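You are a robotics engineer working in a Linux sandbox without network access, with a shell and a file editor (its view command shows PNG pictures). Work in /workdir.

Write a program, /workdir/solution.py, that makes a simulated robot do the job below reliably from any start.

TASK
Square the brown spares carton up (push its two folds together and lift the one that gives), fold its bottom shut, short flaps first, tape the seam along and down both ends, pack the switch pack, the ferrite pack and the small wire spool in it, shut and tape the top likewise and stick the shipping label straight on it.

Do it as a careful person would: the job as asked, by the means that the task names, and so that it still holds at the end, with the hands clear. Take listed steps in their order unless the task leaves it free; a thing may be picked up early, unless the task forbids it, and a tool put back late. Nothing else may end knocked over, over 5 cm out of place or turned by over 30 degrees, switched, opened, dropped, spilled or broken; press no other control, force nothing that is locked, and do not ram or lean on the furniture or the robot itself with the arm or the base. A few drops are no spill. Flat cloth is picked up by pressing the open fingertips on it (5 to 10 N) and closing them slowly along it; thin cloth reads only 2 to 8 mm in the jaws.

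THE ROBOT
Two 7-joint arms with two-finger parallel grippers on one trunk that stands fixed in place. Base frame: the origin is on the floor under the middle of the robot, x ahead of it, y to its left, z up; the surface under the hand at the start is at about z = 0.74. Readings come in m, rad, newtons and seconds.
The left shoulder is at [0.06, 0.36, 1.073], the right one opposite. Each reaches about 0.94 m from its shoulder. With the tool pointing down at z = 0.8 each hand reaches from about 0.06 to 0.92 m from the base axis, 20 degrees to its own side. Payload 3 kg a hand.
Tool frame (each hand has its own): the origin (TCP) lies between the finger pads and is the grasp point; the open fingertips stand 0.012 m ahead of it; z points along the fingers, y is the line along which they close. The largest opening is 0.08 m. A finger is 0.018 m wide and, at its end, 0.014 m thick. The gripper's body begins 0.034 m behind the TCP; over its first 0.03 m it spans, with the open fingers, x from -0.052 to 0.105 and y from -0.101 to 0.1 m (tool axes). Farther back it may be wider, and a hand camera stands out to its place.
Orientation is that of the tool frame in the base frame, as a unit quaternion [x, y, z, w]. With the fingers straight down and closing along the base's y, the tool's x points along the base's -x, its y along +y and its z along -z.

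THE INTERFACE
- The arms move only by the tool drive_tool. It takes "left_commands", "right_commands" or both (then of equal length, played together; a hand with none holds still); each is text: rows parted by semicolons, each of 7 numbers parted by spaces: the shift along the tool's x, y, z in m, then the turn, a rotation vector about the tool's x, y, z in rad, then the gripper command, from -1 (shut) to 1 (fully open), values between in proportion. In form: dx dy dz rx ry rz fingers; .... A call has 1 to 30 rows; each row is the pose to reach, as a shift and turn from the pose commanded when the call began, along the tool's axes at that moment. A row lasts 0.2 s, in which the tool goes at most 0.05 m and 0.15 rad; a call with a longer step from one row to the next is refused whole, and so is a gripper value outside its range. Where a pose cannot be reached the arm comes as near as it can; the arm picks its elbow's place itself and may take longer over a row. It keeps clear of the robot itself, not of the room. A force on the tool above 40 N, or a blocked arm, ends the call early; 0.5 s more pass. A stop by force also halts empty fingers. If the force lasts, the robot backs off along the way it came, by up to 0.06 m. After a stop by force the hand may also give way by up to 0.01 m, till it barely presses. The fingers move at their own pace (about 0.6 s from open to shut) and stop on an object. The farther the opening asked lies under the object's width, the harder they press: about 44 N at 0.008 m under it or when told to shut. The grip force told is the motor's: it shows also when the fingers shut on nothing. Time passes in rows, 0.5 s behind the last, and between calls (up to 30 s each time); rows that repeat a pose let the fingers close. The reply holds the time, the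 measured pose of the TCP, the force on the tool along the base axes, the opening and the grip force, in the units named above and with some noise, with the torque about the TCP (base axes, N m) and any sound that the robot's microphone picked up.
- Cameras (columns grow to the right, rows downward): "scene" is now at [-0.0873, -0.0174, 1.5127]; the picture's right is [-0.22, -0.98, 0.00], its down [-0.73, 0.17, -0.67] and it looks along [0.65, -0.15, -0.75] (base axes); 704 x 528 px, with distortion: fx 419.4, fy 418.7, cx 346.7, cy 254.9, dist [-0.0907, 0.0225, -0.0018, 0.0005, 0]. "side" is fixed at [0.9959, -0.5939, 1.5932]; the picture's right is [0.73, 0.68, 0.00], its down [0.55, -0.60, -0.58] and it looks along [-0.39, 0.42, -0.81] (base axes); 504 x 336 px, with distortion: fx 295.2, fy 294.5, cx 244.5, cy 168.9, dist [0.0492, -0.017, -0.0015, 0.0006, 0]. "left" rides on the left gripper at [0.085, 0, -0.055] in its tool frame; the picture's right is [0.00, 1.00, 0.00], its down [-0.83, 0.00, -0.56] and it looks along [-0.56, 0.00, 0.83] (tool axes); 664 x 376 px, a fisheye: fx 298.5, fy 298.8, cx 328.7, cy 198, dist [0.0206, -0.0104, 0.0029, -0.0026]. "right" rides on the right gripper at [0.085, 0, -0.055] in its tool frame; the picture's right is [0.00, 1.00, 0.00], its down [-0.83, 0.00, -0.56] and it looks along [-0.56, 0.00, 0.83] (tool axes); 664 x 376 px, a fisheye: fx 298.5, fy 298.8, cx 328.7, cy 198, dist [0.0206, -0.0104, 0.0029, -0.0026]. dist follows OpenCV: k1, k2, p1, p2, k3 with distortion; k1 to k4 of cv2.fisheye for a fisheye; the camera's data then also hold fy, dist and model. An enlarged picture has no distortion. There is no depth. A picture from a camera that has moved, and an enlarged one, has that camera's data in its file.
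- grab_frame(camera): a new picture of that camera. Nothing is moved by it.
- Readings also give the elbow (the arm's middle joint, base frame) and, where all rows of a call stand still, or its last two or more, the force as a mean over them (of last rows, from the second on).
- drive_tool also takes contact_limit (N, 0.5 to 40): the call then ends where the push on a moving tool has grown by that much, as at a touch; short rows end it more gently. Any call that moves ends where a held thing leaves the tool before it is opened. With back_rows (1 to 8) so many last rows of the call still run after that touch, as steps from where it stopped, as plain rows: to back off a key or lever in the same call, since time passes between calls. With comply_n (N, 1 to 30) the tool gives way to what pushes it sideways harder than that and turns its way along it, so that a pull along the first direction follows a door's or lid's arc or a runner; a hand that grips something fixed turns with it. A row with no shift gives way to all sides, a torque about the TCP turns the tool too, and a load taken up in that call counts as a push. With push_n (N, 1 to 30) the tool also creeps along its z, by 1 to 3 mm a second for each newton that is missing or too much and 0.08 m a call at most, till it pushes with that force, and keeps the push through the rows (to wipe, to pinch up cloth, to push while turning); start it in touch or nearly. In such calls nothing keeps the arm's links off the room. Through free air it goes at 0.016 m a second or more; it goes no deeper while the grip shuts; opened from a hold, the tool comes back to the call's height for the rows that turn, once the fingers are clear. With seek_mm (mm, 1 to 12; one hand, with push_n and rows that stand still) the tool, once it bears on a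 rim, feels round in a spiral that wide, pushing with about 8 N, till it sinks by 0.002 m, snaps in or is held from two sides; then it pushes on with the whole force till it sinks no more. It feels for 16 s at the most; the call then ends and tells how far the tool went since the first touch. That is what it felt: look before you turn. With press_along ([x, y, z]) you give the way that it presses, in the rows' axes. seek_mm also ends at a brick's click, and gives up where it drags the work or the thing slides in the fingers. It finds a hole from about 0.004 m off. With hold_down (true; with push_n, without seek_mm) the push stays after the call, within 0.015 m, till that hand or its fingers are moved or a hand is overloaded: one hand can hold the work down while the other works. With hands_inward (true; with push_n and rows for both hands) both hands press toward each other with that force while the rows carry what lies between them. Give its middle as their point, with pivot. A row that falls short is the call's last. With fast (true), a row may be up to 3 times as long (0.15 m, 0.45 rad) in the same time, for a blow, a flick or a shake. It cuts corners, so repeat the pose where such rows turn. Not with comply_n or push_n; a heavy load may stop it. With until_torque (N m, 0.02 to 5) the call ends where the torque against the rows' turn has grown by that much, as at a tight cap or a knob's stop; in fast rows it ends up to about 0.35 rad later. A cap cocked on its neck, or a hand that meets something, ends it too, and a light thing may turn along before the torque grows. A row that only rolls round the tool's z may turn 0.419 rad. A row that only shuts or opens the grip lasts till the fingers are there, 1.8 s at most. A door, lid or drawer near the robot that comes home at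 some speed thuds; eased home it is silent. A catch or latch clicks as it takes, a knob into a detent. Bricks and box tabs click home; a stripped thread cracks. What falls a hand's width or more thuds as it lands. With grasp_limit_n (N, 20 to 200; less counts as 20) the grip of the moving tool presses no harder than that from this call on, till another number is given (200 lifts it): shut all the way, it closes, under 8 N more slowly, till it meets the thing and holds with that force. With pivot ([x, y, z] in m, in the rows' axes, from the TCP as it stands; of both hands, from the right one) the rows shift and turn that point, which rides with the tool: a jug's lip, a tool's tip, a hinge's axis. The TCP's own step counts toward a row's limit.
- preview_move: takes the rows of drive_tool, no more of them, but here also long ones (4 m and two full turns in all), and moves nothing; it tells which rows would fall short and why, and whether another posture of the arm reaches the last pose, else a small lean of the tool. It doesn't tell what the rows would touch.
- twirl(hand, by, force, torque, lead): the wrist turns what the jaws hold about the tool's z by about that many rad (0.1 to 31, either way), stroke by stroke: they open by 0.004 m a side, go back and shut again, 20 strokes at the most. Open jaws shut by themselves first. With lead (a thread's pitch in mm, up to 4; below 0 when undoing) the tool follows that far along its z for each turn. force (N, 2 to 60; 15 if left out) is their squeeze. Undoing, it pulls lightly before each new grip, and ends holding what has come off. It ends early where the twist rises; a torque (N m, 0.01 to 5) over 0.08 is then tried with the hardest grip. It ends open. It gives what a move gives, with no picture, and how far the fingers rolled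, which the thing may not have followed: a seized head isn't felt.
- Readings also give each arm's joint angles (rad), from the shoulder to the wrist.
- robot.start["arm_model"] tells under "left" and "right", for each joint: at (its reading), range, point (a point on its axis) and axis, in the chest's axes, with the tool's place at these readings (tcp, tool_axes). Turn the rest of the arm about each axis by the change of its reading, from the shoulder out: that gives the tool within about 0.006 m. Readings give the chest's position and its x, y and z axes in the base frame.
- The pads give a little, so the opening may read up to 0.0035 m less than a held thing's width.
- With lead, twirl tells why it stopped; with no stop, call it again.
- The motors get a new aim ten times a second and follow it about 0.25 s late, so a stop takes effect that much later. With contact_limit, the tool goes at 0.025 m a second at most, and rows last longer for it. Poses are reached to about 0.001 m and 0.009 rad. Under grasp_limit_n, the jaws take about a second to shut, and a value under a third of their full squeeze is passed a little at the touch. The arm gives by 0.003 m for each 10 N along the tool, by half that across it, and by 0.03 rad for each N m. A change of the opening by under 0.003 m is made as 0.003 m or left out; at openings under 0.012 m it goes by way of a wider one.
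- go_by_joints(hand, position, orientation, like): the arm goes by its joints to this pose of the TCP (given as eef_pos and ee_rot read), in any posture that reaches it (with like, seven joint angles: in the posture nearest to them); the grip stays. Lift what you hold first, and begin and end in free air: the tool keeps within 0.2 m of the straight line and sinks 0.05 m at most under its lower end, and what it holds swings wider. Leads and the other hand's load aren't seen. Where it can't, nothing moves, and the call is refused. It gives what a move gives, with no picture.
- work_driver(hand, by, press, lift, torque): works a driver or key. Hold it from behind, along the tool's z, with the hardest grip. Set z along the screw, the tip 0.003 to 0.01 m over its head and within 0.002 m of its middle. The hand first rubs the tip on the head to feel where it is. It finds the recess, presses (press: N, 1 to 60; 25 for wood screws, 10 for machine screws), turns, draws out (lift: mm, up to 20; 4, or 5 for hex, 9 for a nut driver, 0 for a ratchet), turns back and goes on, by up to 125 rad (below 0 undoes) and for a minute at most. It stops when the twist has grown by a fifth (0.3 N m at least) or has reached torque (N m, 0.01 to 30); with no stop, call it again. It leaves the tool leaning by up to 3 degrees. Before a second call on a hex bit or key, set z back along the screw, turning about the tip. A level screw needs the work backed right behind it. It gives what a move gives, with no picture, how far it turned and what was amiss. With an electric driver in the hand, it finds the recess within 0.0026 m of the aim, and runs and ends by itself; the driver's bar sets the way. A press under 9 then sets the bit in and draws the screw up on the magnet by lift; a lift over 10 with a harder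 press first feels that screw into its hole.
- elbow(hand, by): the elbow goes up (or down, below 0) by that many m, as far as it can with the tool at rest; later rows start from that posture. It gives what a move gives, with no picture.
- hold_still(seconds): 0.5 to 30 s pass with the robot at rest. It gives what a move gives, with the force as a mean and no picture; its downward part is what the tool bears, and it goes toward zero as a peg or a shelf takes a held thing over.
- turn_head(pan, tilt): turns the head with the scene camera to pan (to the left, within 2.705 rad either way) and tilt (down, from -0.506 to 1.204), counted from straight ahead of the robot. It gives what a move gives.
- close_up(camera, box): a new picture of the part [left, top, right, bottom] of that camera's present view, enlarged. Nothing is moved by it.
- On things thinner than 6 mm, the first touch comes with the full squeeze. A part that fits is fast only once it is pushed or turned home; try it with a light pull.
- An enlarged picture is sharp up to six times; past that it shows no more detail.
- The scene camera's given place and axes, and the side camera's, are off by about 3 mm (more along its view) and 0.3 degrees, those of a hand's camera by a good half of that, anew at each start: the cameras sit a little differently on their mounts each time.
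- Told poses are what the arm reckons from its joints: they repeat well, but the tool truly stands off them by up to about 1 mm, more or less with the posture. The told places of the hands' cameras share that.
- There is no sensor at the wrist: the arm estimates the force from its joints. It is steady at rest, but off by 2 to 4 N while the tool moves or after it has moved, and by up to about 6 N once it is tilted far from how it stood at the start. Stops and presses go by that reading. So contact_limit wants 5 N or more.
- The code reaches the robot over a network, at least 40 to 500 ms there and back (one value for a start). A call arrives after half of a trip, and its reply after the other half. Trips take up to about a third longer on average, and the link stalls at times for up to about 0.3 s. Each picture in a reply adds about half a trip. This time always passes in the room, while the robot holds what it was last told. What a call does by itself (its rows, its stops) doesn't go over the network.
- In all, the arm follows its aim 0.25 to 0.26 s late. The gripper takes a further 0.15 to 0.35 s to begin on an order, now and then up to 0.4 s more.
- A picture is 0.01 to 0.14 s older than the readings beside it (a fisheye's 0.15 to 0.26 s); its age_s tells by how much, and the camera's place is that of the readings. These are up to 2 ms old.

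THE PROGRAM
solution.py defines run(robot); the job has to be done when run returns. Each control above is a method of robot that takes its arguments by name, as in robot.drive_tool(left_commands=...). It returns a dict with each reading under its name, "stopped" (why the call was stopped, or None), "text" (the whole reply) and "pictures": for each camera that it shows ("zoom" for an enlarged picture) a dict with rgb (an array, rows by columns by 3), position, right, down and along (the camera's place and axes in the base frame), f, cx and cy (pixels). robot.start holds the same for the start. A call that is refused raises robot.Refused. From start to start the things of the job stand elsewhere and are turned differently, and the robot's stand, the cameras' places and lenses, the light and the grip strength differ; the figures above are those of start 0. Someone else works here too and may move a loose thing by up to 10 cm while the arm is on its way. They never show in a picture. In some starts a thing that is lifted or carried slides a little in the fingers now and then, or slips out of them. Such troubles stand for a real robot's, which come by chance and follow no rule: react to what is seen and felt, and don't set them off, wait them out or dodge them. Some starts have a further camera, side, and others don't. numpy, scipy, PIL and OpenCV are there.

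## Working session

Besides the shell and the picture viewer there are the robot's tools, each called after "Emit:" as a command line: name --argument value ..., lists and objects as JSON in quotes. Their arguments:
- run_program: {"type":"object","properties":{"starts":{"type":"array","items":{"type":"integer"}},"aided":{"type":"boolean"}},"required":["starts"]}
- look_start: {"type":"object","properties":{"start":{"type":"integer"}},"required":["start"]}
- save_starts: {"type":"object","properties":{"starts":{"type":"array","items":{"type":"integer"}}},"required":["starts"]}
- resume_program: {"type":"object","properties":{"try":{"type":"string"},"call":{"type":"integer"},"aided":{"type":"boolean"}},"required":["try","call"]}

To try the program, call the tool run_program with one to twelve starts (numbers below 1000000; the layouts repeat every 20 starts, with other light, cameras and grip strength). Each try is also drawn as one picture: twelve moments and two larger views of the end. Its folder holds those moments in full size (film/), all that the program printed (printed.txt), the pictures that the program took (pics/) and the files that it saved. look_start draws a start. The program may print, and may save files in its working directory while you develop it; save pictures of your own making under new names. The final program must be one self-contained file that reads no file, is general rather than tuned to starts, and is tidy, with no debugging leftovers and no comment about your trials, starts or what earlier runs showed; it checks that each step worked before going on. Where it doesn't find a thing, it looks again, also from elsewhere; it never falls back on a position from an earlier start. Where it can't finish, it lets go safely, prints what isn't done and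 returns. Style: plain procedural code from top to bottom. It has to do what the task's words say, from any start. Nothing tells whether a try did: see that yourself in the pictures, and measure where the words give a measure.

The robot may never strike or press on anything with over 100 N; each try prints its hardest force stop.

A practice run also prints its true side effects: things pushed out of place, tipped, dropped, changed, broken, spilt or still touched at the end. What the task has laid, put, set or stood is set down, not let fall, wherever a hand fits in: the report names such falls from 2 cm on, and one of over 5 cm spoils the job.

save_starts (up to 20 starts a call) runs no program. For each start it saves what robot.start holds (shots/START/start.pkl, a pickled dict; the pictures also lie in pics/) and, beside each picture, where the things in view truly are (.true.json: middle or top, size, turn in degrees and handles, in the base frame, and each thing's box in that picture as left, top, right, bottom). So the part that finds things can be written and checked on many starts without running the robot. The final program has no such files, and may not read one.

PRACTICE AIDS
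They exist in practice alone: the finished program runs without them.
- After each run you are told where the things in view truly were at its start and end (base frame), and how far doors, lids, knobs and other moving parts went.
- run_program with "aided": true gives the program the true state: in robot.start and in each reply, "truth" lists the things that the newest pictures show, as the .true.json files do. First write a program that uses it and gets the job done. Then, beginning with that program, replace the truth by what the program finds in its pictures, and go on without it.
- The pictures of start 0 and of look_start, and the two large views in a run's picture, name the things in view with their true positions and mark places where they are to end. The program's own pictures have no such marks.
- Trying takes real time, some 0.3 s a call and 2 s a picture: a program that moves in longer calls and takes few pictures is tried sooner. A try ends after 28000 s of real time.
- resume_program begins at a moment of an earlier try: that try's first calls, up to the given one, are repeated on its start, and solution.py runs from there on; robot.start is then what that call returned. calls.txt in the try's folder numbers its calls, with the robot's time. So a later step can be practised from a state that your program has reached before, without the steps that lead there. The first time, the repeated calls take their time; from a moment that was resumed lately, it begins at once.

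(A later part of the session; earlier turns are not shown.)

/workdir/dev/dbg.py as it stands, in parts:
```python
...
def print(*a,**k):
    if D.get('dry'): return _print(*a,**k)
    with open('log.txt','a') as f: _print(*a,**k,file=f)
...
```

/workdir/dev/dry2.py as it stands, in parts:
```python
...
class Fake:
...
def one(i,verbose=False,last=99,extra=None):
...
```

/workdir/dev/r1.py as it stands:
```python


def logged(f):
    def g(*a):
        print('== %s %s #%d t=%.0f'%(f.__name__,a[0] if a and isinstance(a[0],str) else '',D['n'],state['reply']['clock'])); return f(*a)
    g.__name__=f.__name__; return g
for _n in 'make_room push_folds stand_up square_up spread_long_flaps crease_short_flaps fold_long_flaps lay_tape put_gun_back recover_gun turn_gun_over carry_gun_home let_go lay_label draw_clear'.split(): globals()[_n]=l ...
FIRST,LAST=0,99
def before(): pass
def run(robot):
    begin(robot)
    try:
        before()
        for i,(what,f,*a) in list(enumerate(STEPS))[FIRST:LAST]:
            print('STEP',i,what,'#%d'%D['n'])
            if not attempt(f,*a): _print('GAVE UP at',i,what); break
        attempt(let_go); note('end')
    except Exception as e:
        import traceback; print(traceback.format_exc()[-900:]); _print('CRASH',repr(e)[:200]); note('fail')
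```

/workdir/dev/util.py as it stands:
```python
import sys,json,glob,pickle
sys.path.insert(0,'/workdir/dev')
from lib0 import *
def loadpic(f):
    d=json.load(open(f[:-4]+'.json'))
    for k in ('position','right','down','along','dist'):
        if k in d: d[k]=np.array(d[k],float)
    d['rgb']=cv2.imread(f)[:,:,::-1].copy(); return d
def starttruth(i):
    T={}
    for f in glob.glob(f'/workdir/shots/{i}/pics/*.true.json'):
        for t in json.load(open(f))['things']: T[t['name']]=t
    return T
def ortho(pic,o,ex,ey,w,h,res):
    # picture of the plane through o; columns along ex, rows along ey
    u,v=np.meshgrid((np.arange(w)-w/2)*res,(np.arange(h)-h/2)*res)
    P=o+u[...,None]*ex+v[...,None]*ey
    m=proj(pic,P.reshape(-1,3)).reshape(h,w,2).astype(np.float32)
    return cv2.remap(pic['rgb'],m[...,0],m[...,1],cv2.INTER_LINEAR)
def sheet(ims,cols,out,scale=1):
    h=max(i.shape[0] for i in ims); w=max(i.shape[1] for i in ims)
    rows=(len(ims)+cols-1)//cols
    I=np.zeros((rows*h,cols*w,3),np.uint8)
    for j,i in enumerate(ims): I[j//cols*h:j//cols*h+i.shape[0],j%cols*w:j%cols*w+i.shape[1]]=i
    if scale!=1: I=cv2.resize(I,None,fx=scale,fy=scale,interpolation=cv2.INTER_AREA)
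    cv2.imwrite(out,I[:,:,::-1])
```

```bash
cd /workdir; sed -n 430,833p dev/p3_job.py
```

```text
        return end + 0.33 * (1 - s) * heading + (0.29 * c + (s - 1) * (end[2] - TABLE) + lift) * Z, lean(heading, tilt, -heading)

    def way(long_way):
        start = handle_end('tape gun', form)
        return {'right': [start] + swinging(up(start, 0.35), laying(30, 0, 0.11), long_way) + [laying(0, 58, 0.06)]
                + [laying(angle, np.interp(angle, [20, 90], [58, 20])) for angle in range(0, 91, 10)]
                + [(end, rot(heading, roll) @ laying(90, 20)[1])]}

    onward = way(*easiest(way, [(0,), (1,)]))['right'][1:]
    take_gun(lambda: handle_end('tape gun', form), onward, 'handle', 20)
    move('right', onward[0], step=0.02)
    note('gun hangs')
    move('right', *onward[1:8], step=0.03)
    note('gun swung')
    move('right', *onward[8:], step=0.018)
    note('gun laid')
    release('right', 0.7)
    move('right', back(aim('right'), 0.06), up(back(aim('right'), 0.06), 0.08), step=0.02)
    room['tape gun'], lies['tape gun'] = room['gun home'], FLAT_GUN


def gun_way_out():
    """The shift after which the fallen gun lies beside the carton, well on the table and within the hand's reach."""
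    roll, home = (vec(*room[place][:2], TABLE) for place in ('tape gun', 'gun home'))
    point, axes = gun_flat('tape gun') if lies['tape gun'] is FLAT_GUN else handle_end('tape gun', lies['tape gun'])
    across = box['axes'][:, 1]
    if (roll - box['foot']) @ across > -0.14:
        return across * ((box['foot'] - roll) @ across - 0.2)
    toward = (home - 0.06 * X - (roll + point) / 2) * vec(1, 1, 0)
    for length in np.arange(0, np.linalg.norm(toward), 0.01):
        place = point + length * unit(toward)
        if (not crowding((place, axes)) and (place - box['foot']) @ across < -0.14 and place[0] > room['start'][0] - 0.13
                and np.linalg.norm(place[:2] - (0.06, -0.36)) < 0.74):
            return (length + 0.02) * unit(toward) * (length > 0)
    return toward * (np.linalg.norm(toward) > 0.03)


def recover_gun():
    """Finds the gun where it has fallen, and lays it back as it lay."""
    state['gun grasp'] = gun_grasp(-0.009, 5)
    middle = vec(*(room['gun home'][:2] + box['foot'][:2]) / 2, 0, 0)
    for _ in range(7):
        clear_away(*HANDS)
        find('tape gun', [(form, middle) for form in FORMS['tape gun']], 0.4, range(-180, 180, 10))
        if gun_is_home():
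            del room['gun home']
        elif gun_way_out().any():
            draw_clear('tape gun', 'right', 0.108 if lies['tape gun']['lie'][0] % 180 else 0.058, gun_way_out())
        elif lies['tape gun'] is FLAT_GUN:
            carry_gun_home()
        else:
            turn_gun_over()
        if 'gun home' not in room:
            return
    raise RuntimeError('the tape gun is not back in its place')


# ---------------------------------------------------------------- taping

def roll_on_wall(end, tilt, stations):
    """Rolls on an end wall; at each station it tries the heights, pressing in ever more, till the tape is heard to come."""
    move('right', gun_at(end * (END + 0.009), stations[0][0], tilt), step=0.01)
    free, gap = force('right'), -0.001
    for heights in stations:
        state['heard'] = ''
        for height in heights:
            move('right', gun_at(end * (END + gap), height, tilt), step=0.007)
            note('roll %.3f %.4f %.1f %s' % (height, gap, end * (force('right') - free) @ box['axes'][:, 0], state['heard']), False)
            if 'rip' in state['heard']:
                break
            gap = max(gap - 0.0015, -0.014)
    return height, gap


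def lay_tape():
    """Sticks the tape up the far end wall, along the seam and down the near wall, and cuts it."""
    def on_top(u, height=SKIN + 0.012):
        return gun_at(u, height, np.interp(u, [-0.1, 0, 0.1], [30, 0, -3]))

    def roll_on_top(places):
        height = roller_place()[1]
        move('right', *[on_top(u, height) for u in places], step=0.006, push_n=9, press_along=downward('right'))

    state['gun grasp'] = gun_grasp(-0.009, 5)
    upright = [up(gun_flat('tape gun'), 0.2), gun_at(0.6 - box['foot'][0], 0.07, 0, -0.12), gun_at(END + 0.012, 0.04, -3)]
    onward = [gun_at(END, -0.04, -3), on_top(0.1), on_top(0), on_top(-0.1), gun_at(-END - 0.01, 0, 52), gun_at(-END, -0.04, 52),
              gun_at(-END - 0.02, -0.04, 38), gun_at(-END - 0.02, 0.05, 38), gun_at(0.55 - box['foot'][0], 0.07, 0, -0.12)]
    take_gun(lambda: gun_flat('tape gun'), upright + onward + upright[:1], 'tape gun', 200)
    move('right', *upright, step=0.03)
    check(see_gun_in_hand() < 0.008, 'the tape gun has slid in the jaws')
    bear_down('left', 19)
    note('gun upright')
    move('right', gun_at(END + 0.012, 0.02, -3))
    _, gap = roll_on_wall(1, -3, [[-0.041] * 7, [-0.028] * 3, [-0.01] * 3])
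    move('right', gun_at(END + gap, 0.026, -3), on_top(0.1, 0.026), on_top(0.1, 0.016), step=0.008)
    play({'right': [aim('right')] * 12}, push_n=9, press_along=downward('right'))
    note('pressed %.4f %s' % (roller_place()[1], force('right')), False)
    roll_on_top([0.05])
    move('left', up(aim('left'), 0.015), step=0.008)
    move('left', holder(-0.04, 0.06, 0.015), holder(-0.04, 0.06, 0.002), step=0.015)
    bear_down('left', 19)
    roll_on_top(np.linspace(0.04, -0.1, 15))
    note('along %.4f' % roller_place()[1])
    move('right', gun_at(-0.108, roller_place()[1], 35), gun_at(-END - 0.004, 0.017, 45), gun_at(-END - 0.009, 0, 52), step=0.008)
    height, gap = roll_on_wall(-1, 52, [[-0.01] * 9, [-0.026] * 3, [-0.036, -0.039, -0.042, -0.045, -0.048]])
    state['heard'] = ''
    for tilt in (46, 42, 38, 34, 30):
        move('right', gun_at(-END - gap - 0.001, height, tilt), step=0.005)
        note('cut %d %s' % (tilt, state['heard']), False)
        if 'snap' in state['heard']:
            break
    move('right', gun_at(-END - 0.015, height, tilt), step=0.008, slack=0.02)
    note('taped')
    see_gun_in_hand()


def shut():
    """Folds the upper flaps shut, short ones first, and tapes them."""
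    others = [[0, 0, -54, -54], [48, 48, -54, -54], [88, 88, 49, -54], [88, 88, 49, 49], [88] * 4]
    if 'gun home' in room:
        see_standing(others=others)
        recover_gun()
    if state['try']:
        see_standing(others=others)
        if min(box['flaps']) > 80 and tape_is_whole():
            return
    box['top'] = box['rim'] + FLAP
    if max(box['flaps'][2:]) < 20:
        spread_long_flaps()
        crease_short_flaps()
    fold_long_flaps()
    lay_tape()
    put_gun_back()
    move('left', up(aim('left'), 0.02))
    check(tape_is_whole(), 'the tape has a gap')


# ---------------------------------------------------------------- turning it over and packing

def turn_over():
    """Rolls the carton upright between the fingertips of both hands, with a new hold half way."""
    def at(hand, angle, height, lift, gap):
        out = SIDE[hand] * Y
        axes = lean(out, 78.001 + 24 * angle / 180)
        edge = np.sign(-axes[:, 0] @ out) * 0.0088
        point = vec(-0.04, 0, height - TALL / 2) + out * (HALF_WIDTH + SKIN + gap) - axes @ vec(edge, 0, 0.012)
        point += edge * unit(axes[:, 0] - out * (axes[:, 0] @ out))
        s, c = sincos(angle)
        middle = (abs(s) * (HALF_LENGTH + SKIN) + abs(c) * TALL / 2 + lift) * Z
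        return placed((rot(Y, angle) @ point + middle, rot(Y, angle) @ axes))

    if box['rim'] == HIGH_RIM:
        if state['try']:
            see_standing()
        high, low, squeeze = 0.15, 0.088, -0.003
        first = together(at, *[(angle, high, 0.015, squeeze) for angle in range(0, 91, 10)])
        second = together(at, *[(angle, low, 0.015, squeeze) for angle in range(90, 181, 10)])
        leaving = together(at, (180, low, 0, 0.01), (180, low, 0.03, 0.04), (180, low, 0.15, 0.06))
        bring(joined(together(at, (0, high, 0.1, 0.05), (0, high, 0, 0.04)), first, second, leaving), {'left': 1, 'right': 1})
        go(together(at, (0, high, 0, 0.04), (0, high, 0, 0.012)), step=0.03)
        go(together(at, (0, high, 0, squeeze)), step=0.005)
        note('squeezed')
        go(first, step=0.025)
        go(together(at, (90, high, -0.001, squeeze)), step=0.006)
        note('on end')
        go(together(at, (90, high, 0, 0.008), (90, low, 0, 0.008)), step=0.012)
        go(together(at, (90, low, 0, squeeze)), step=0.005)
        go(second, step=0.025)
        go(together(at, (180, low, -0.001, squeeze)), step=0.006)
        box.update(rim=LOW_RIM, top=TALL, shear=180 - box['shear'], flaps=[0] * 4)
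        go(leaving, step=0.02, slack=0.1)
    see_standing()
    spread_long_flaps()


GOODS = ('switch pack', 'ferrite pack', 'small wire spool')


def grasp_of(name, turn, leaning, values=None):
    x, y, own = room[name] if values is None else values
    return vec(x, y, TABLE + lies[name]['size'][2] + (0.002 if 'pack' in name else -0.002)), lean(rot(Z, own + turn) @ X, leaning)


def way_out(name, turn):
    """The least shift of a thing over the table after which the feeder and the carton leave the hand room to take it."""
    point, axes = grasp_of(name, turn, 0)
    others = [room[other][:2] for other in GOODS if other != name and other in room and other not in box['goods']]
    for length, direction in itertools.product(np.arange(0, 0.2, 0.01), range(0, 360, 30)):
        by = length * rot(Z, direction) @ X
        crowded = any(np.linalg.norm((point + by)[:2] - other) < min(0.09, np.linalg.norm(point[:2] - other)) for other in others)
        if not crowding((point + by, axes)) and not crowded and (point + by)[0] >= min(point[0], room['start'][0] - 0.11):
            return by
    return 0 * X


def slot_for(name):
    """A pack goes to the emptier end of the carton, the spool onto a pack that lies flat."""
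    packs = [(not flat, along) for other, (along, flat) in box['goods'].items() if 'pack' in other]
    if 'pack' not in name:
        return min(packs, key=lambda pack: pack[0])[1]
    return -0.051 if packs and packs[0][1] > 0 else 0.052


def find_goods(name):
    x, y, _ = room['start']
    if 'shipping label' not in room:
        find('shipping label', [(FORMS['shipping label'][0], vec(x + 0.1, y + 0.33, 0))], 0.2, range(-45, 46, 15))
    if state['try']:
        find(name, [(form, vec(x, y + 0.18, 0)) for form in FORMS[name]], 0.34, range(0, 180, 15))
    else:
        find(name, [(form, vec(x, y + 0.26, 0)) for form in FORMS[name][:2]], 0.22, range(0, 180, 15))


def pack(name):
    """Takes a thing from the table and sets it down in the carton, unless it has fallen in already."""
    def inside(leaning):
        return placed((vec(along, 0, height + leaning / 3000), lean(-np.sign(along) * X, leaning)))

    def way(turn, leaning):
        grasp, above = grasp_of(name, turn, leaning), up(inside(leaning), 0.21 - height)
        half_way = mix(up(grasp_of(name, turn, leaning, found), 0.18), above, 0.5)
        return [up(grasp, 0.12), grasp, up(grasp, 0.16), half_way, above, inside(leaning)]

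    def cost(hand, turn, leaning):
        return (plan({hand: way(turn, leaning)}, alone=True)[0] + 0.3 * (hand == 'right') + leaning / 50
                + 20 * np.linalg.norm(way_out(name, turn)))

    if state['try']:
        see_standing()
        if see_inside(name) is not None:
            box['goods'][name] = see_inside(name), False
            return
    find_goods(name)
    found, along, height = room[name], slot_for(name), 0.068 if 'pack' in name else 0.073
    turns = range(0, 360, 60 if lies[name] is FORMS['small wire spool'][0] else 180)
    hand, turn, leaning = min(itertools.product(HANDS, turns, (0, 15) if along > 0 else (0,)), key=lambda option: cost(*option))
    clear_away(OTHER[hand])
    opening = (lies[name]['size'][1] + 0.016) / 0.04 - 1
    bring({hand: way(turn, leaning)}, {hand: opening})
    see_near(name, hand)
    by = way_out(name, turn)
    if by.any():
        draw_clear(name, hand, lies[name]['size'][2], by + 0.01 * unit(by))
        bring({hand: way(turn, leaning)}, {hand: opening})
    hover(name, hand, lambda: grasp_of(name, turn, leaning))
    check(np.linalg.norm(way_out(name, turn)) < 0.015, 'the hand has no room at the %s' % name)
    poses, size = way(turn, leaning), lies[name]['size']
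    move(hand, up(poses[1], 0.025), step=0.02)
    come_to(hand, poses[1])
    take_hold(hand, name, size[1] - 0.006, size[1] + 0.003, 20)
    note('gripped')
    move(hand, up(poses[1], 0.02), step=0.01)
    move(hand, *poses[2:5])
    move(hand, up(poses[5], 0.05), step=0.03)
    move(hand, poses[5], contact_limit=12)
    note('inside')
    check(pose_of(hand)[0][2] < poses[5][0][2] + 0.022, 'the %s does not go down into the carton' % name)
    release(hand, opening)
    move(hand, poses[4])
    see_standing()
    check(see_inside(name) is not None, 'the %s does not show in the carton' % name)
    box['goods'][name] = along, size[2] < 0.04


# ---------------------------------------------------------------- labelling

LABEL_LANE = 0.037  # from the seam to the middle of the left flap


def label_pinch(origin, axes, along, height, pitch):
    """The pose with the fingertips at that place of a label's own axes, pointing along it and down by pitch."""
    hand_axes = axes @ rot(Y, pitch - 90) @ lean(Y, state['label lean'])
    return origin + axes @ vec(along, 0, height) - 0.012 * hand_axes[:, 2], hand_axes


def on_feeder(*values):
    x, y, turn = room['shipping label']
    return label_pinch(vec(x, y, TABLE + 0.075), rot(Z, turn), *values)


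def on_carton(*values):
    return label_pinch(on_box(0, LABEL_LANE, LOW_RIM + SKIN), box['axes'], *values)


def lay_label():
    """Peels the label off the feeder by its free end, lays it on from its far end, and holds it down to free the fingers."""
    def way(leaning):
        state['label lean'] = leaning
        return {'left': [on_feeder(-0.06, 0.12, 50), on_feeder(-0.06, 0.009, 38), on_feeder(-0.033, 0.009, 38),
                         on_feeder(-0.024, 0.04, 45), on_feeder(-0.024, 0.14, 55), on_carton(0.002, 0.11, 60),
                         on_carton(-0.028, 0.024, 55), on_carton(-0.076, 0.08, 55)]}

    holding = placed(fingertip_at(vec(0.032, LABEL_LANE - 0.016, LOW_RIM + SKIN), Z, rot(Z, 30) @ lean(-Y, 45)))
    rise(['left'])
    bring({'right': [back(holding, 0.16), holding]}, {'right': -1})
    leaning, = easiest(way, [(0,), (-20,), (20,)])
    bring(way(leaning), {'left': 0})
    see_near('shipping label', 'left')
    poses = way(leaning)['left']
    move('left', up(poses[1], 0.04), poses[1], step=0.03)
    move('left', poses[2], step=0.01)
    set_grips({'left': -1}, grasp_limit_n=20)
    note('label pinched')
    move('left', poses[3], up(poses[3], 0.03), step=0.008)
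    move('left', *poses[4:6], step=0.03)
    note('label over carton', zoom=True)
    move('left', on_carton(0.002, 0.08, 60), step=0.015)
    move('left', on_carton(0.002, 0.072, 60), on_carton(-0.012, 0.055, 60), on_carton(-0.024, 0.036, 58), poses[6], step=0.005)
    move('right', up(holding, 0.012), step=0.02)
    move('right', up(holding, 0.001), step=0.004)
    bear_down('right', 7)
    note('label held', zoom=True)
    set_grips({'left': -0.5})
    move('left', on_carton(-0.066, 0.03, 55), step=0.005)
    note('label freed', zoom=True)
    move('left', poses[7], step=0.02)
    move('right', up(holding, 0.012), back(holding, 0.1), step=0.02)


def see_stuck_label():
    """Looks down on the shut carton; gives the label's place and turn if it lies on top."""
    see_standing(doubt=(3, 2, 2, 2, 2))
    guess = np.r_[on_box(0, LABEL_LANE, 0)[:2], bearing(box['axes'][:, 0])]
    values, match, _ = look_for([(FORMS['stuck label'][0], guess)], vec(0.02, 0.02, 10), HANDS, 0.06, range(-30, 31, 10), 0.7)
    return values if match > 0.5 else None


def stick_label():
    """Lays the label on the top and presses it down all over, from its middle outward."""
    def dabs(hand, height):
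        middle, across = vec(*label[:2], height), rot(Z, label[2]) @ Y
        return [up((middle + off * across, lean(SIDE[hand] * across)), lift)
                for off in (0.026, 0.009, -0.009, -0.026) for lift in (0.008, 0.008, 0.004, 0.0015, 0, 0, 0, 0.008, 0.008)]

    label = see_stuck_label() if state['try'] else None
    if label is None:
        lay_label()
        label = see_stuck_label()
        check(label is not None, 'the label does not show on the carton')
    height = TABLE + LOW_RIM + SKIN + 0.012
    hand = min(HANDS, key=lambda hand: plan({hand: dabs(hand, height)[::9]}, alone=True)[0])
    first = dabs(hand, height)[0]
    clear_away(OTHER[hand])
    bring({hand: [up(first, 0.03), first]}, {hand: -1})
    move(hand, up(first, -0.005), step=0.008)
    play({hand: [aim(hand)] * 10}, push_n=6)
    height = aim(hand)[0][2] - 0.0015
    for opening in (-1, -0.125, 0.75):
        move(hand, dabs(hand, height)[0], grip=opening, step=0.008)
        play({hand: dabs(hand, height)[:18]})
        note('smoothed')
        play({hand: dabs(hand, height)[18:]})
    label = see_stuck_label()
    check(label is not None and abs(wrap(label[2] - bearing(box['axes'][:, 0]), 180)) < 8, 'the label is not straight')


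# ---------------------------------------------------------------- the job

def let_go():
    """Lays down what the hands still hold, frees them and takes them out of the way."""
    call('hold_still', seconds=1)
    state['aim'] = {hand: pose_of(hand) for hand in HANDS}
    for hand in ('right', 'left'):
        name, source, width = state['held'].get(hand, (None, None, 0))
        if name and reading(hand, 'width') > 0.75 * width:
            if name == 'tape gun':
                put_gun_back()
                continue
            move(hand, aloft(aim(hand)), aloft(source), up(source, 0.03), step=0.03, slack=0.1)
            move(hand, source, contact_limit=8)
        release(hand, min(1, (reading(hand, 'width') + 0.016) / 0.04 - 1))
        move(hand, up(back(aim(hand), 0.05), 0.01), step=0.015, slack=0.1)
    box['top'] = max(box['top'], (box['rim'] + FLAP) * (box['top'] > 0.05))
    clear_away(*HANDS)


def attempt(step, *arguments):
    """Runs a step, and after a trouble frees the hands and runs it anew; tells whether it has worked."""
    for state['try'] in range(5):
        try:
            if state['try']:
                let_go()
            step(*arguments)
            return True
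        except (RuntimeError, ValueError) as trouble:
            note('TROUBLE %s' % trouble)
            print('Trouble: %s.' % trouble)
    return False


STEPS = [('finding the carton and the tape gun', survey), ('squaring the carton up', set_up),
         ('shutting and taping the bottom', shut), ('turning the carton over', turn_over),
         *[('packing the ' + name, pack, name) for name in GOODS],
         ('shutting and taping the top', shut), ('sticking the label on', stick_label)]


def run(robot):
    state.update(robot=robot, reply=robot.start, heard='', held={}, grip=dict.fromkeys(HANDS, 1))
    state.update(aim={hand: pose_of(hand) for hand in HANDS}, limits=np.array(robot.start['arm_model']['left']['range']))
    for number, (_, *step) in enumerate(STEPS):
        if not attempt(*step):
            print('Not done: %s.' % '; '.join(what for what, *_ in STEPS[number:]))
            break
    attempt(let_go)
```

```bash
cd /workdir/dev; cat dbg.py aided.py; export OMP_NUM_THREADS=1; (TILT=13.5 python3 dry2.py 0 1 2 3 4 5 6 7 8 9 > /tmp/d0.txt 2>&1 &) ; TILT=13.5 python3 dry2.py 10 11 12 13 14 15 16 17 18 19 > /tmp/d1.txt 2>&1; sleep 5; cat /tmp/d0.txt /tmp/d1.txt
```

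```text
# ---- dev only: logging and resuming
import pickle, time
np.set_printoptions(precision=4, suppress=True, linewidth=170)
_print=print
def print(*a,**k):
    if D.get('dry'): return _print(*a,**k)
    with open('log.txt','a') as f: _print(*a,**k,file=f)
RESUME=None; D={'n':0,'log':{},'T':{}}
_call=call
def form_name(f):
    if f is LYING: return ('lying',0)
    if f is STANDING: return ('standing',0)
    return [(n,i) for n in FORMS for i,g in enumerate(FORMS[n]) if g is f][0]
def keep():
    D['log'][D['n']]=pickle.dumps(({k:v for k,v in state.items() if k not in('robot','reply','pictures')},room,box,{n:form_name(f) for n,f in lies.items()}))
    if not D.get('dry'): pickle.dump((D['n'],D['log'][D['n']]),open('states2.pkl','ab'))
def call(name,**k):
    keep()
    r=_call(name,**k); D['n']+=1; keep()
    if name!='grab_frame': D['T']={}
    D['T'].update({t['name']:t for t in r.get('truth',[])})
    extra=[l[:250] for l in r['text'].split('\n') if l and not l.startswith(('clock','left_','right_','chest','head pan','stops so far')) and 'as much as was asked' not in l and 'joints allow' not in l]
    if extra and name not in('grab_frame','close_up'): print('   >>#%d'%D['n'],extra)
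    if not D.get('dry'): open('joints.txt','a').write(repr((D['n'],name,state['reply']['clock'],state['reply']['left_joint angles'],state['reply']['right_joint angles']))+'\n')
    return r
_plan=plan
def plan(goals,alone=False):
    r=_plan(goals,alone)
    if not alone:
        import inspect; who=inspect.stack()[2].function; e=inspect.stack()[1].function=='easiest'
        if not e: D.setdefault('costs',[]).append((who,r[0],sum(v is not None for v in r[1].values())))
        if r[0]>0.3 or e: print('  plan%s %s %.2f'%('?'*e,who,r[0]),'' if e else {h[0]:None if q is None else q.round(2) for h,q in r[1].items() if h in goals})
    return r
def note(tag,look=True,zoom=False):
    r=state['reply']; s=''
    if tag.startswith('TROUBLE'):
        import traceback; print('  '+' < '.join('%s:%d'%(f.name,f.lineno) for f in traceback.extract_tb(__import__('sys').exc_info()[2])[::-1] if f.name not in('check','play','go','move','attempt','g'))); _print(tag[:110],'#%d'%D['n'])
    if not look and not tag.startswith(('smoothed',)): return print('  #%d'%D['n'],tag)
    if look and not D.get('dry'):
        g=call('grab_frame',camera='scene'); T={t['name']:t for t in g.get('truth',[])}; c=T.get('brown spares carton')
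        s=str(c and (c['centre'],c['yaw'],c['tilt']))+' '+' '.join('%s=%.0f'%(''.join(w[0] for w in n[20:].replace(' flap','').split()),t['now']) for n,t in sorted(T.items()) if 'now' in t and 'carton' in n)
        if 'gun' in tag: g=T.get('red tape gun'); s='GUN %s'%(g and (g['centre'],g['yaw'],g['tilt'],g['handles']),)
        if zoom: shot('side' if 'side' in D['cams'] else 'scene',on_box(0.05,0,box['rim']),60)
    f=lambda h:'%s %s w%.4f'%(np.array(r[h+'_eef_pos']),np.array(r[h+'_ft_force']),r[h+'_width'])
    print('#%d %s t=%.0f L'%(D['n'],tag,r['clock']),f('left'),'R',f('right'),s)
def shot(cam,P,half):
    pic=call('grab_frame',camera=cam)['pictures'][cam]; u,v=proj(pic,P)[0]; H,W=pic['rgb'].shape[:2]
    return call('close_up',camera=cam,box=[int(max(0,u-half)),int(max(0,v-half)),int(min(W,u+half)),int(min(H,v+half))])
def begin(robot):
    global RESUME
    if isinstance(RESUME,list):
        def off(c):
            for l in open('/workdir/runs/%s/joints.txt'%c[0]):
                n,_,t,a,b=eval(l)
                if n==c[1]: return abs(t-robot.start['clock'])*0.01+abs(np.array(a+b)-np.r_[robot.start['left_joint angles'],robot.start['right_joint angles']]).sum()
            return 99
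        RESUME=min(RESUME,key=off); print('RESUME',RESUME)
    state.update(robot=robot,reply=robot.start,heard='',held={},limits=np.array(LIMITS)); state['try']=0
    state['aim']={h:pose_of(h) for h in HANDS}; state['grip']={h:1 for h in HANDS}; D['cams']=list(robot.start['pictures']) if 'pictures' in robot.start else []
    if RESUME:
        import os
        d='/workdir/runs/%s/'%RESUME[0]; D['n']=RESUME[1]; st={}
        if os.path.exists(d+'states2.pkl'):
            f=open(d+'states2.pkl','rb')
            try:
                while 1: n,v=pickle.load(f); st[n]=v
            except EOFError: pass
        else: st=pickle.load(open(d+'states.pkl','rb'))
        for n in sorted(st):
            if n<RESUME[1]: pickle.dump((n,st[n]),open('states2.pkl','ab'))
        a,b,c,*l=pickle.loads(st[RESUME[1]]); state.update(a); room.update(b); box.update(c); state['held']={h:(v+(0.022,))[:3] for h,v in state['held'].items()}
        for n,(k,i) in (l[0] if l else {}).items(): lies[n]=LYING if k=='lying' else STANDING if k=='standing' else FORMS[k][i]
        for n in ('tape gun','gun home'):
            if len(room.get(n,()))==3: room[n]=vec(*(room[n][:2]+(rot(Z,room[n][2])@ROLL)[:2]),room[n][2],0)
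        if not l:
            room['start']=vec(*room['start'][:2],TABLE); box['goods']={}; lies.update({n:FORMS[n][0] for n in FORMS if n in room}); lies['carton']=LYING
LIMITS=[[-2.86234, 2.86234], [-1.72788, 1.72788], [-2.86234, 2.86234], [0.10472, 3.03687], [-2.86234, 2.86234], [-0.57596, 3.12414], [-3.64774, 2.07694]]

def true_values(form):
    T=D['T']; C='brown spares carton'; n=form_name(form)[0]
    try:
        if form is LYING: c=T[C]; return vec(*c['centre'][:2],c['yaw']+90,T[C+' left wall']['now'])
        if form is STANDING:
            w=T.get(C+' left wall') or T[C+' right wall']; sh=w['now']; c=T[C]; e='bottom' if box['rim']>0.1 else 'top'
            yaw=bearing(box['axes'][:,0]); yaw+=wrap(c['yaw']-yaw,180); s,k=sincos(sh if e=='bottom' else 180-sh)
            o=vec(*c['centre'])+rot(Z,yaw)@vec(0.075*k,0.075*s+SKIN,0)
            return vec(*o[:2],yaw,sh if e=='bottom' else 180-sh,*[T.get('%s %s %s flap'%(C,w,e),{}).get('now',np.nan) for w in (('left','right') if e=='bottom' else ('right','left'))+('back','front')])
        t=T['red '+n if 'gun' in n else 'shipping label' if 'label' in n else n]
        if 'gun' in n:
            v=vec(0,0,t['yaw'],0); o,a=gun_frame(v,*form['lie']); return vec(*(vec(*t['centre'])-o)[:2],t['yaw'],0)
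        return vec(*t['centre'][:2],t['yaw']+90*('label' in n))
    except KeyError: return None
def trace(pictures,fits):
    values,match,form=fits[-1]; n,i=form_name(form); t=true_values(form); s=''
    if t is not None:
        e=values-t; e[:2]*=1000; e[2]=0 if 'spool' in n else wrap(e[2],180); s='ERR '+' '.join('%.1f'%v for v in e)
    rest=' '.join('%s%d:%.2f'%(form_name(f)[0][0],form_name(f)[1],q) for _,q,f in fits[-2:-4:-1])
    print('  see#%d %s/%d %s q%.2f'%(D['n'],n,i,''.join(p['name'][0] for p in pictures),match),'(%.3f %.3f)'%tuple(values[:2]),' '.join('%.0f'%v for v in values[2:]),s,'['+rest+']' if rest else '')
    D.setdefault('looks',[]).append(dict(n=D['n'],name=n,form=i,cams=[p['name'] for p in pictures],pos=[p['position'] for p in pictures],values=values,match=match,truth=t,rim=box.get('rim'),T=D['T'],box=dict(box)))
    pickle.dump(D['looks'],open('looks.pkl','wb'))


# ---- dev only
def proj(pic,P):
    P=np.atleast_2d(P)-pic['position']
    c=np.stack([P@pic['right'],P@pic['down'],P@pic['along']],-1)
    fx=pic['f']; fy=pic.get('fy',fx); d=pic.get('dist')
    if pic.get('model')=='fisheye':
        r=np.hypot(c[...,0],c[...,1])+1e-12; t=np.arctan2(r,c[...,2])
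        td=t*(1+d[0]*t**2+d[1]*t**4+d[2]*t**6+d[3]*t**8)
        x,y=c[...,0]/r*td,c[...,1]/r*td
    else:
        x,y=c[...,0]/c[...,2],c[...,1]/c[...,2]
        if d is not None:
            r2=x*x+y*y; k=1+d[0]*r2+d[1]*r2**2+d[4]*r2**3
            x,y=x*k+2*d[2]*x*y+d[3]*(r2+2*x*x), y*k+d[2]*(r2+2*y*y)+2*d[3]*x*y
    return np.stack([pic['cx']+fx*x,pic['cy']+fy*y],-1)
0 [0.625, -0.314] t=897  jumps 24 
     tape_is_w:missl=0.005
1 [0.511, -0.291] t=909  jumps 24 
     see_stand/b:l6=0.041
2 [0.657, -0.102] t=860  jumps 21 
     lay_tape:r4=0.039 roll:r4=0.046 slide/b:l7=-0.045
3 [0.474, -0.203] t=891 turn_over=2.9* jumps 27 
     turn_over/b:l5=0.072 turn_over:l5=0.044 see_stand/b:l5=0.057
4 [0.624, -0.135] t=850  jumps 23 
     lay_tape:r4=0.032 roll:r4=0.037 put_gun_b:r3=0.009
5 [0.666, -0.215] t=845  jumps 21 
     
6 [0.616, -0.208] t=880  jumps 24 
     fold_long:l1=-1.168 lay_tape:l1=-1.162 shut:l1=-0.536 tape_is_w:l1=-0.538 see_stand/b:missl=0.003
7 [0.522, -0.044] t=909 take_gun=0.9* jumps 27 
     lay_tape:r4=0.017 roll:r4=0.023 lay_label:gap=0.016
8 [0.452, -0.062] t=877 take_gun=2.1* take_gun=1.5* jumps 28 
     lay_tape:r4=-0.023 roll:r4=-0.019 lay_label:gap=-0.000
9 [0.581, -0.181] t=886  jumps 25 
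     
10 [0.666, -0.152] t=879  jumps 19 
     lay_tape:r4=0.096
11 [0.528, -0.166] t=867  jumps 27 
     
12 [0.669, -0.155] t=835  jumps 17 
     tape_is_w:missl=0.006
13 [0.628, -0.036] t=823 take_gun=2.2* take_gun=0.8* jumps 19 
     lay_tape:r4=0.001 roll:r4=0.007
14 [0.608, -0.108] t=836  jumps 21 
     lay_tape:r4=0.048 roll:r4=0.053
15 [0.619, -0.082] t=827 take_gun=1.6* take_gun=0.7* jumps 19 
     lay_tape:r4=-0.009 roll:r4=-0.002
16 [0.479, -0.062] t=871 take_gun=0.9* jumps 27 
     lay_tape:r4=0.018 roll:r4=0.022 lay_label:gap=0.006
17 [0.622, -0.168] t=853  jumps 23 
     lay_tape:r4=0.089 roll:r4=0.093 tape_is_w:missl=0.028
18 [0.586, -0.245] t=880  jumps 24 
     see_stand/b:dql=0.560
19 [0.476, -0.219] t=894 turn_over=2.5* jumps 27 
     stand_up:gap=0.017 turn_over/b:l5=0.082 turn_over:l5=0.052 see_stand/b:l5=0.073
```

```bash
cd /workdir/dev; export OMP_NUM_THREADS=1; cat > t41.py <<'E'
import dry2,sys,numpy as np
old=dry2.Fake.drive_tool
def dt(s,**k):
    n=len(s.log); r=old(s,**k); ns=s.ns
    g=min(l[5] for l in s.log[n:]); m=min(l[2] for l in s.log[n:])
    if (s.log[-1][0].startswith('lay_label') and g<0.04) or m<-0.2:
        a,b=[ns['arm_balls'](x,s.q[x])[0] for x in s.q]; B=ns['BALLS']; G=(np.linalg.norm(a[:,None]-b,axis=-1)-B[:,4]-B[:,4,None]); i,j=np.unravel_index(G.argmin(),G.shape)
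        print(s.log[-1][0],'%.3f %.3f'%(g,m),'end %.3f'%G.min(),B[i,:4],B[j,:4],s.q['left'].round(2),s.q['right'].round(2))
    return r
dry2.Fake.drive_tool=dt
for i in sys.argv[1:]: dry2.one(int(i))
E
(TILT=13.5 python3 t41.py 6 > /tmp/d0.txt 2>&1 &); TILT=13.5 python3 t41.py 8 16 | cut -c1-220; head -8 /tmp/d0.txt | cut -c1-220
```

```text
8 [0.452, -0.062] t=877 take_gun=2.1* take_gun=1.5* jumps 28 
     dt:r4=-0.023 dt:gap=-0.000
16 [0.479, -0.062] t=871 take_gun=0.9* jumps 27 
     dt:r4=0.018 dt:gap=0.006
dt 0.047 -0.670 end 0.057 [ 7.     0.     0.048 -0.07 ] [ 7.    -0.036  0.    -0.068] [[ 3.5  -0.72 -2.48  1.82  0.6   0.07 -1.25]] [[-1.35  1.13  1.45  2.32 -1.61  0.93 -0.7 ]]
dt 0.057 -0.638 end 0.057 [ 7.     0.     0.048 -0.07 ] [ 7.    -0.036  0.    -0.068] [[ 3.5  -0.72 -2.48  1.82  0.6   0.07 -1.25]] [[-1.35  1.13  1.45  2.32 -1.61  0.93 -0.7 ]]
dt 0.089 -1.168 end 0.089 [ 7.    -0.036  0.    -0.068] [ 7.    0.    0.08 -0.07] [[ 4.03 -0.59 -3.02  1.78  0.58 -0.   -0.67]] [[-1.33  1.43  1.52  2.06 -0.92  1.17 -1.17]]
dt 0.056 -1.164 end 0.056 [ 7.    -0.036  0.    -0.068] [ 7.    0.    0.08 -0.07] [[ 4.   -0.73 -2.97  1.7   0.58 -0.07 -0.7 ]] [[-1.33  1.43  1.52  2.06 -0.92  1.17 -1.17]]
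dt 0.056 -1.141 end 0.056 [ 7.    -0.036  0.    -0.068] [ 7.    0.    0.08 -0.07] [[ 4.   -0.73 -2.97  1.7   0.58 -0.07 -0.7 ]] [[-1.33  1.43  1.52  2.06 -0.92  1.17 -1.17]]
dt 0.170 -1.141 end 0.170 [ 7.    0.    0.08 -0.07] [ 7.    0.   -0.08 -0.07] [[ 4.   -0.73 -2.97  1.7   0.58 -0.07 -0.7 ]] [[-0.65  0.83  0.8   1.36  0.9   1.51  1.26]]
dt 0.100 -1.162 end 0.100 [ 7.    -0.036  0.    -0.068] [ 7.    0.   -0.08 -0.07] [[ 4.02 -0.69 -2.99  1.71  0.58 -0.05 -0.69]] [[-0.83  0.51  0.81  1.79  0.93  1.47  1.06]]
dt 0.104 -1.075 end 0.147 [ 7.    -0.036  0.    -0.068] [ 7.    0.   -0.08 -0.07] [[ 3.4  -0.72 -2.4   1.89  0.48  0.03 -1.18]] [[-0.83  0.51  0.81  1.79  0.93  1.47  1.06]]
```

```bash
cd /workdir/dev; export OMP_NUM_THREADS=1; sed -i "s/def dt(s,\*\*k):/def drive_tool(s,**k):/; s/drive_tool=dt/drive_tool=drive_tool/; s/ or m<-0.2//" t41.py; (TILT=13.5 python3 t41.py 7 > /tmp/d0.txt 2>&1 &); TILT=13.5 python3 t41.py 8 16 | cut -c1-220; head -18 /tmp/d0.txt | cut -c1-220
```

```text
lay_label -0.000 0.740 end -0.000 [4.   0.   0.08 0.  ] [4.   0.   0.08 0.  ] [[ 0.32  0.94  0.99  1.68 -1.23  1.65  0.64]] [[-0.74  0.99  1.14  2.06 -0.25  1.08 -1.95]]
lay_label 0.000 0.726 end 0.002 [4.   0.   0.08 0.  ] [4.   0.   0.08 0.  ] [[ 0.32  0.94  0.99  1.68 -1.23  1.65  0.64]] [[-0.73  1.    1.12  2.05 -0.26  1.07 -1.96]]
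lay_label 0.002 0.726 end 0.002 [4.   0.   0.08 0.  ] [4.   0.   0.08 0.  ] [[ 0.32  0.94  0.99  1.68 -1.23  1.65  0.64]] [[-0.73  1.    1.12  2.05 -0.26  1.07 -1.96]]
lay_label 0.002 0.791 end 0.002 [4.   0.   0.08 0.  ] [4.   0.   0.08 0.  ] [[ 0.32  0.94  0.99  1.68 -1.23  1.65  0.64]] [[-0.73  1.    1.12  2.05 -0.26  1.07 -1.96]]
lay_label 0.004 0.791 end 0.032 [4.   0.   0.08 0.  ] [ 4.    0.    0.08 -0.06] [[ 0.36  0.93  1.01  1.68 -1.2   1.69  0.69]] [[-0.73  1.    1.12  2.05 -0.26  1.07 -1.96]]
lay_label 0.033 0.805 end 0.044 [4.   0.   0.08 0.  ] [ 4.     0.     0.08  -0.095] [[ 0.35  0.86  1.07  1.67 -1.15  1.74  0.66]] [[-0.73  1.    1.12  2.05 -0.26  1.07 -1.96]]
8 [0.452, -0.062] t=877 take_gun=2.1* take_gun=1.5* jumps 28 
     lay_tape:r4=-0.023 roll:r4=-0.019 lay_label:gap=-0.000
lay_label 0.006 0.696 end 0.006 [4.   0.   0.08 0.  ] [4.   0.   0.08 0.  ] [[ 0.3   0.96  0.99  1.64 -1.28  1.64  0.58]] [[-0.71  1.03  1.13  1.97 -0.27  1.12 -1.93]]
lay_label 0.006 0.681 end 0.009 [4.   0.   0.08 0.  ] [4.   0.   0.08 0.  ] [[ 0.3   0.96  0.99  1.64 -1.28  1.64  0.58]] [[-0.7   1.05  1.11  1.96 -0.28  1.1  -1.94]]
lay_label 0.009 0.681 end 0.009 [4.   0.   0.08 0.  ] [4.   0.   0.08 0.  ] [[ 0.3   0.96  0.99  1.64 -1.28  1.64  0.58]] [[-0.7   1.05  1.11  1.96 -0.28  1.1  -1.94]]
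lay_label 0.009 0.769 end 0.009 [4.   0.   0.08 0.  ] [4.   0.   0.08 0.  ] [[ 0.3   0.96  0.99  1.64 -1.28  1.64  0.58]] [[-0.7   1.05  1.11  1.96 -0.28  1.1  -1.94]]
lay_label 0.010 0.770 end 0.037 [4.   0.   0.08 0.  ] [4.   0.   0.08 0.  ] [[ 0.34  0.95  1.01  1.66 -1.25  1.68  0.63]] [[-0.7   1.05  1.11  1.96 -0.28  1.1  -1.94]]
lay_label 0.039 0.788 end 0.044 [ 7.    0.    0.08 -0.07] [4.   0.   0.08 0.  ] [[ 0.32  0.88  1.07  1.66 -1.2   1.73  0.6 ]] [[-0.7   1.05  1.11  1.96 -0.28  1.1  -1.94]]
16 [0.479, -0.062] t=871 take_gun=0.9* jumps 27 
     lay_tape:r4=0.018 roll:r4=0.022 lay_label:gap=0.006
lay_label 0.030 0.903 end 0.030 [ 7.    0.    0.08 -0.07] [ 7.    -0.036  0.    -0.068] [[ 0.    0.82  1.05  1.99 -1.55  1.21  0.63]] [[ 0.61  0.62 -0.34  1.82  0.85  1.38 -2.6 ]]
lay_label 0.031 1.038 end 0.036 [ 7.    0.    0.08 -0.07] [ 7.    -0.036  0.    -0.068] [[ 0.    0.82  1.05  1.99 -1.55  1.21  0.63]] [[ 0.6   0.64 -0.33  1.81  0.86  1.36 -2.61]]
lay_label 0.036 1.038 end 0.036 [ 7.    0.    0.08 -0.07] [ 7.    -0.036  0.    -0.068] [[ 0.    0.82  1.05  1.99 -1.55  1.21  0.63]] [[ 0.6   0.64 -0.33  1.81  0.86  1.36 -2.61]]
lay_label 0.036 0.910 end 0.036 [ 7.    0.    0.08 -0.07] [ 7.    -0.036  0.    -0.068] [[ 0.    0.82  1.05  1.99 -1.55  1.21  0.63]] [[ 0.6   0.64 -0.33  1.81  0.86  1.36 -2.61]]
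lay_label 0.036 0.911 end 0.036 [4.   0.   0.08 0.  ] [ 4.    0.    0.   -0.21] [[ 0.03  0.8   1.09  2.02 -1.52  1.24  0.68]] [[ 0.6   0.64 -0.33  1.81  0.86  1.36 -2.61]]
lay_label 0.016 0.944 end 0.016 [4.   0.   0.08 0.  ] [ 4.    0.    0.   -0.21] [[-0.02  0.71  1.18  2.04 -1.42  1.27  0.63]] [[ 0.6   0.64 -0.33  1.81  0.86  1.36 -2.61]]
lay_label 0.020 1.033 end 0.052 [ 6.    0.    0.   -0.04] [ 3.    0.    0.   -0.06] [[-0.02  0.71  1.18  2.04 -1.42  1.27  0.63]] [[ 0.51  0.63 -0.38  1.63  0.78  1.56 -2.56]]
7 [0.522, -0.044] t=909 take_gun=0.9* jumps 27 
     lay_tape:r4=0.017 roll:r4=0.023 lay_label:gap=0.016
```

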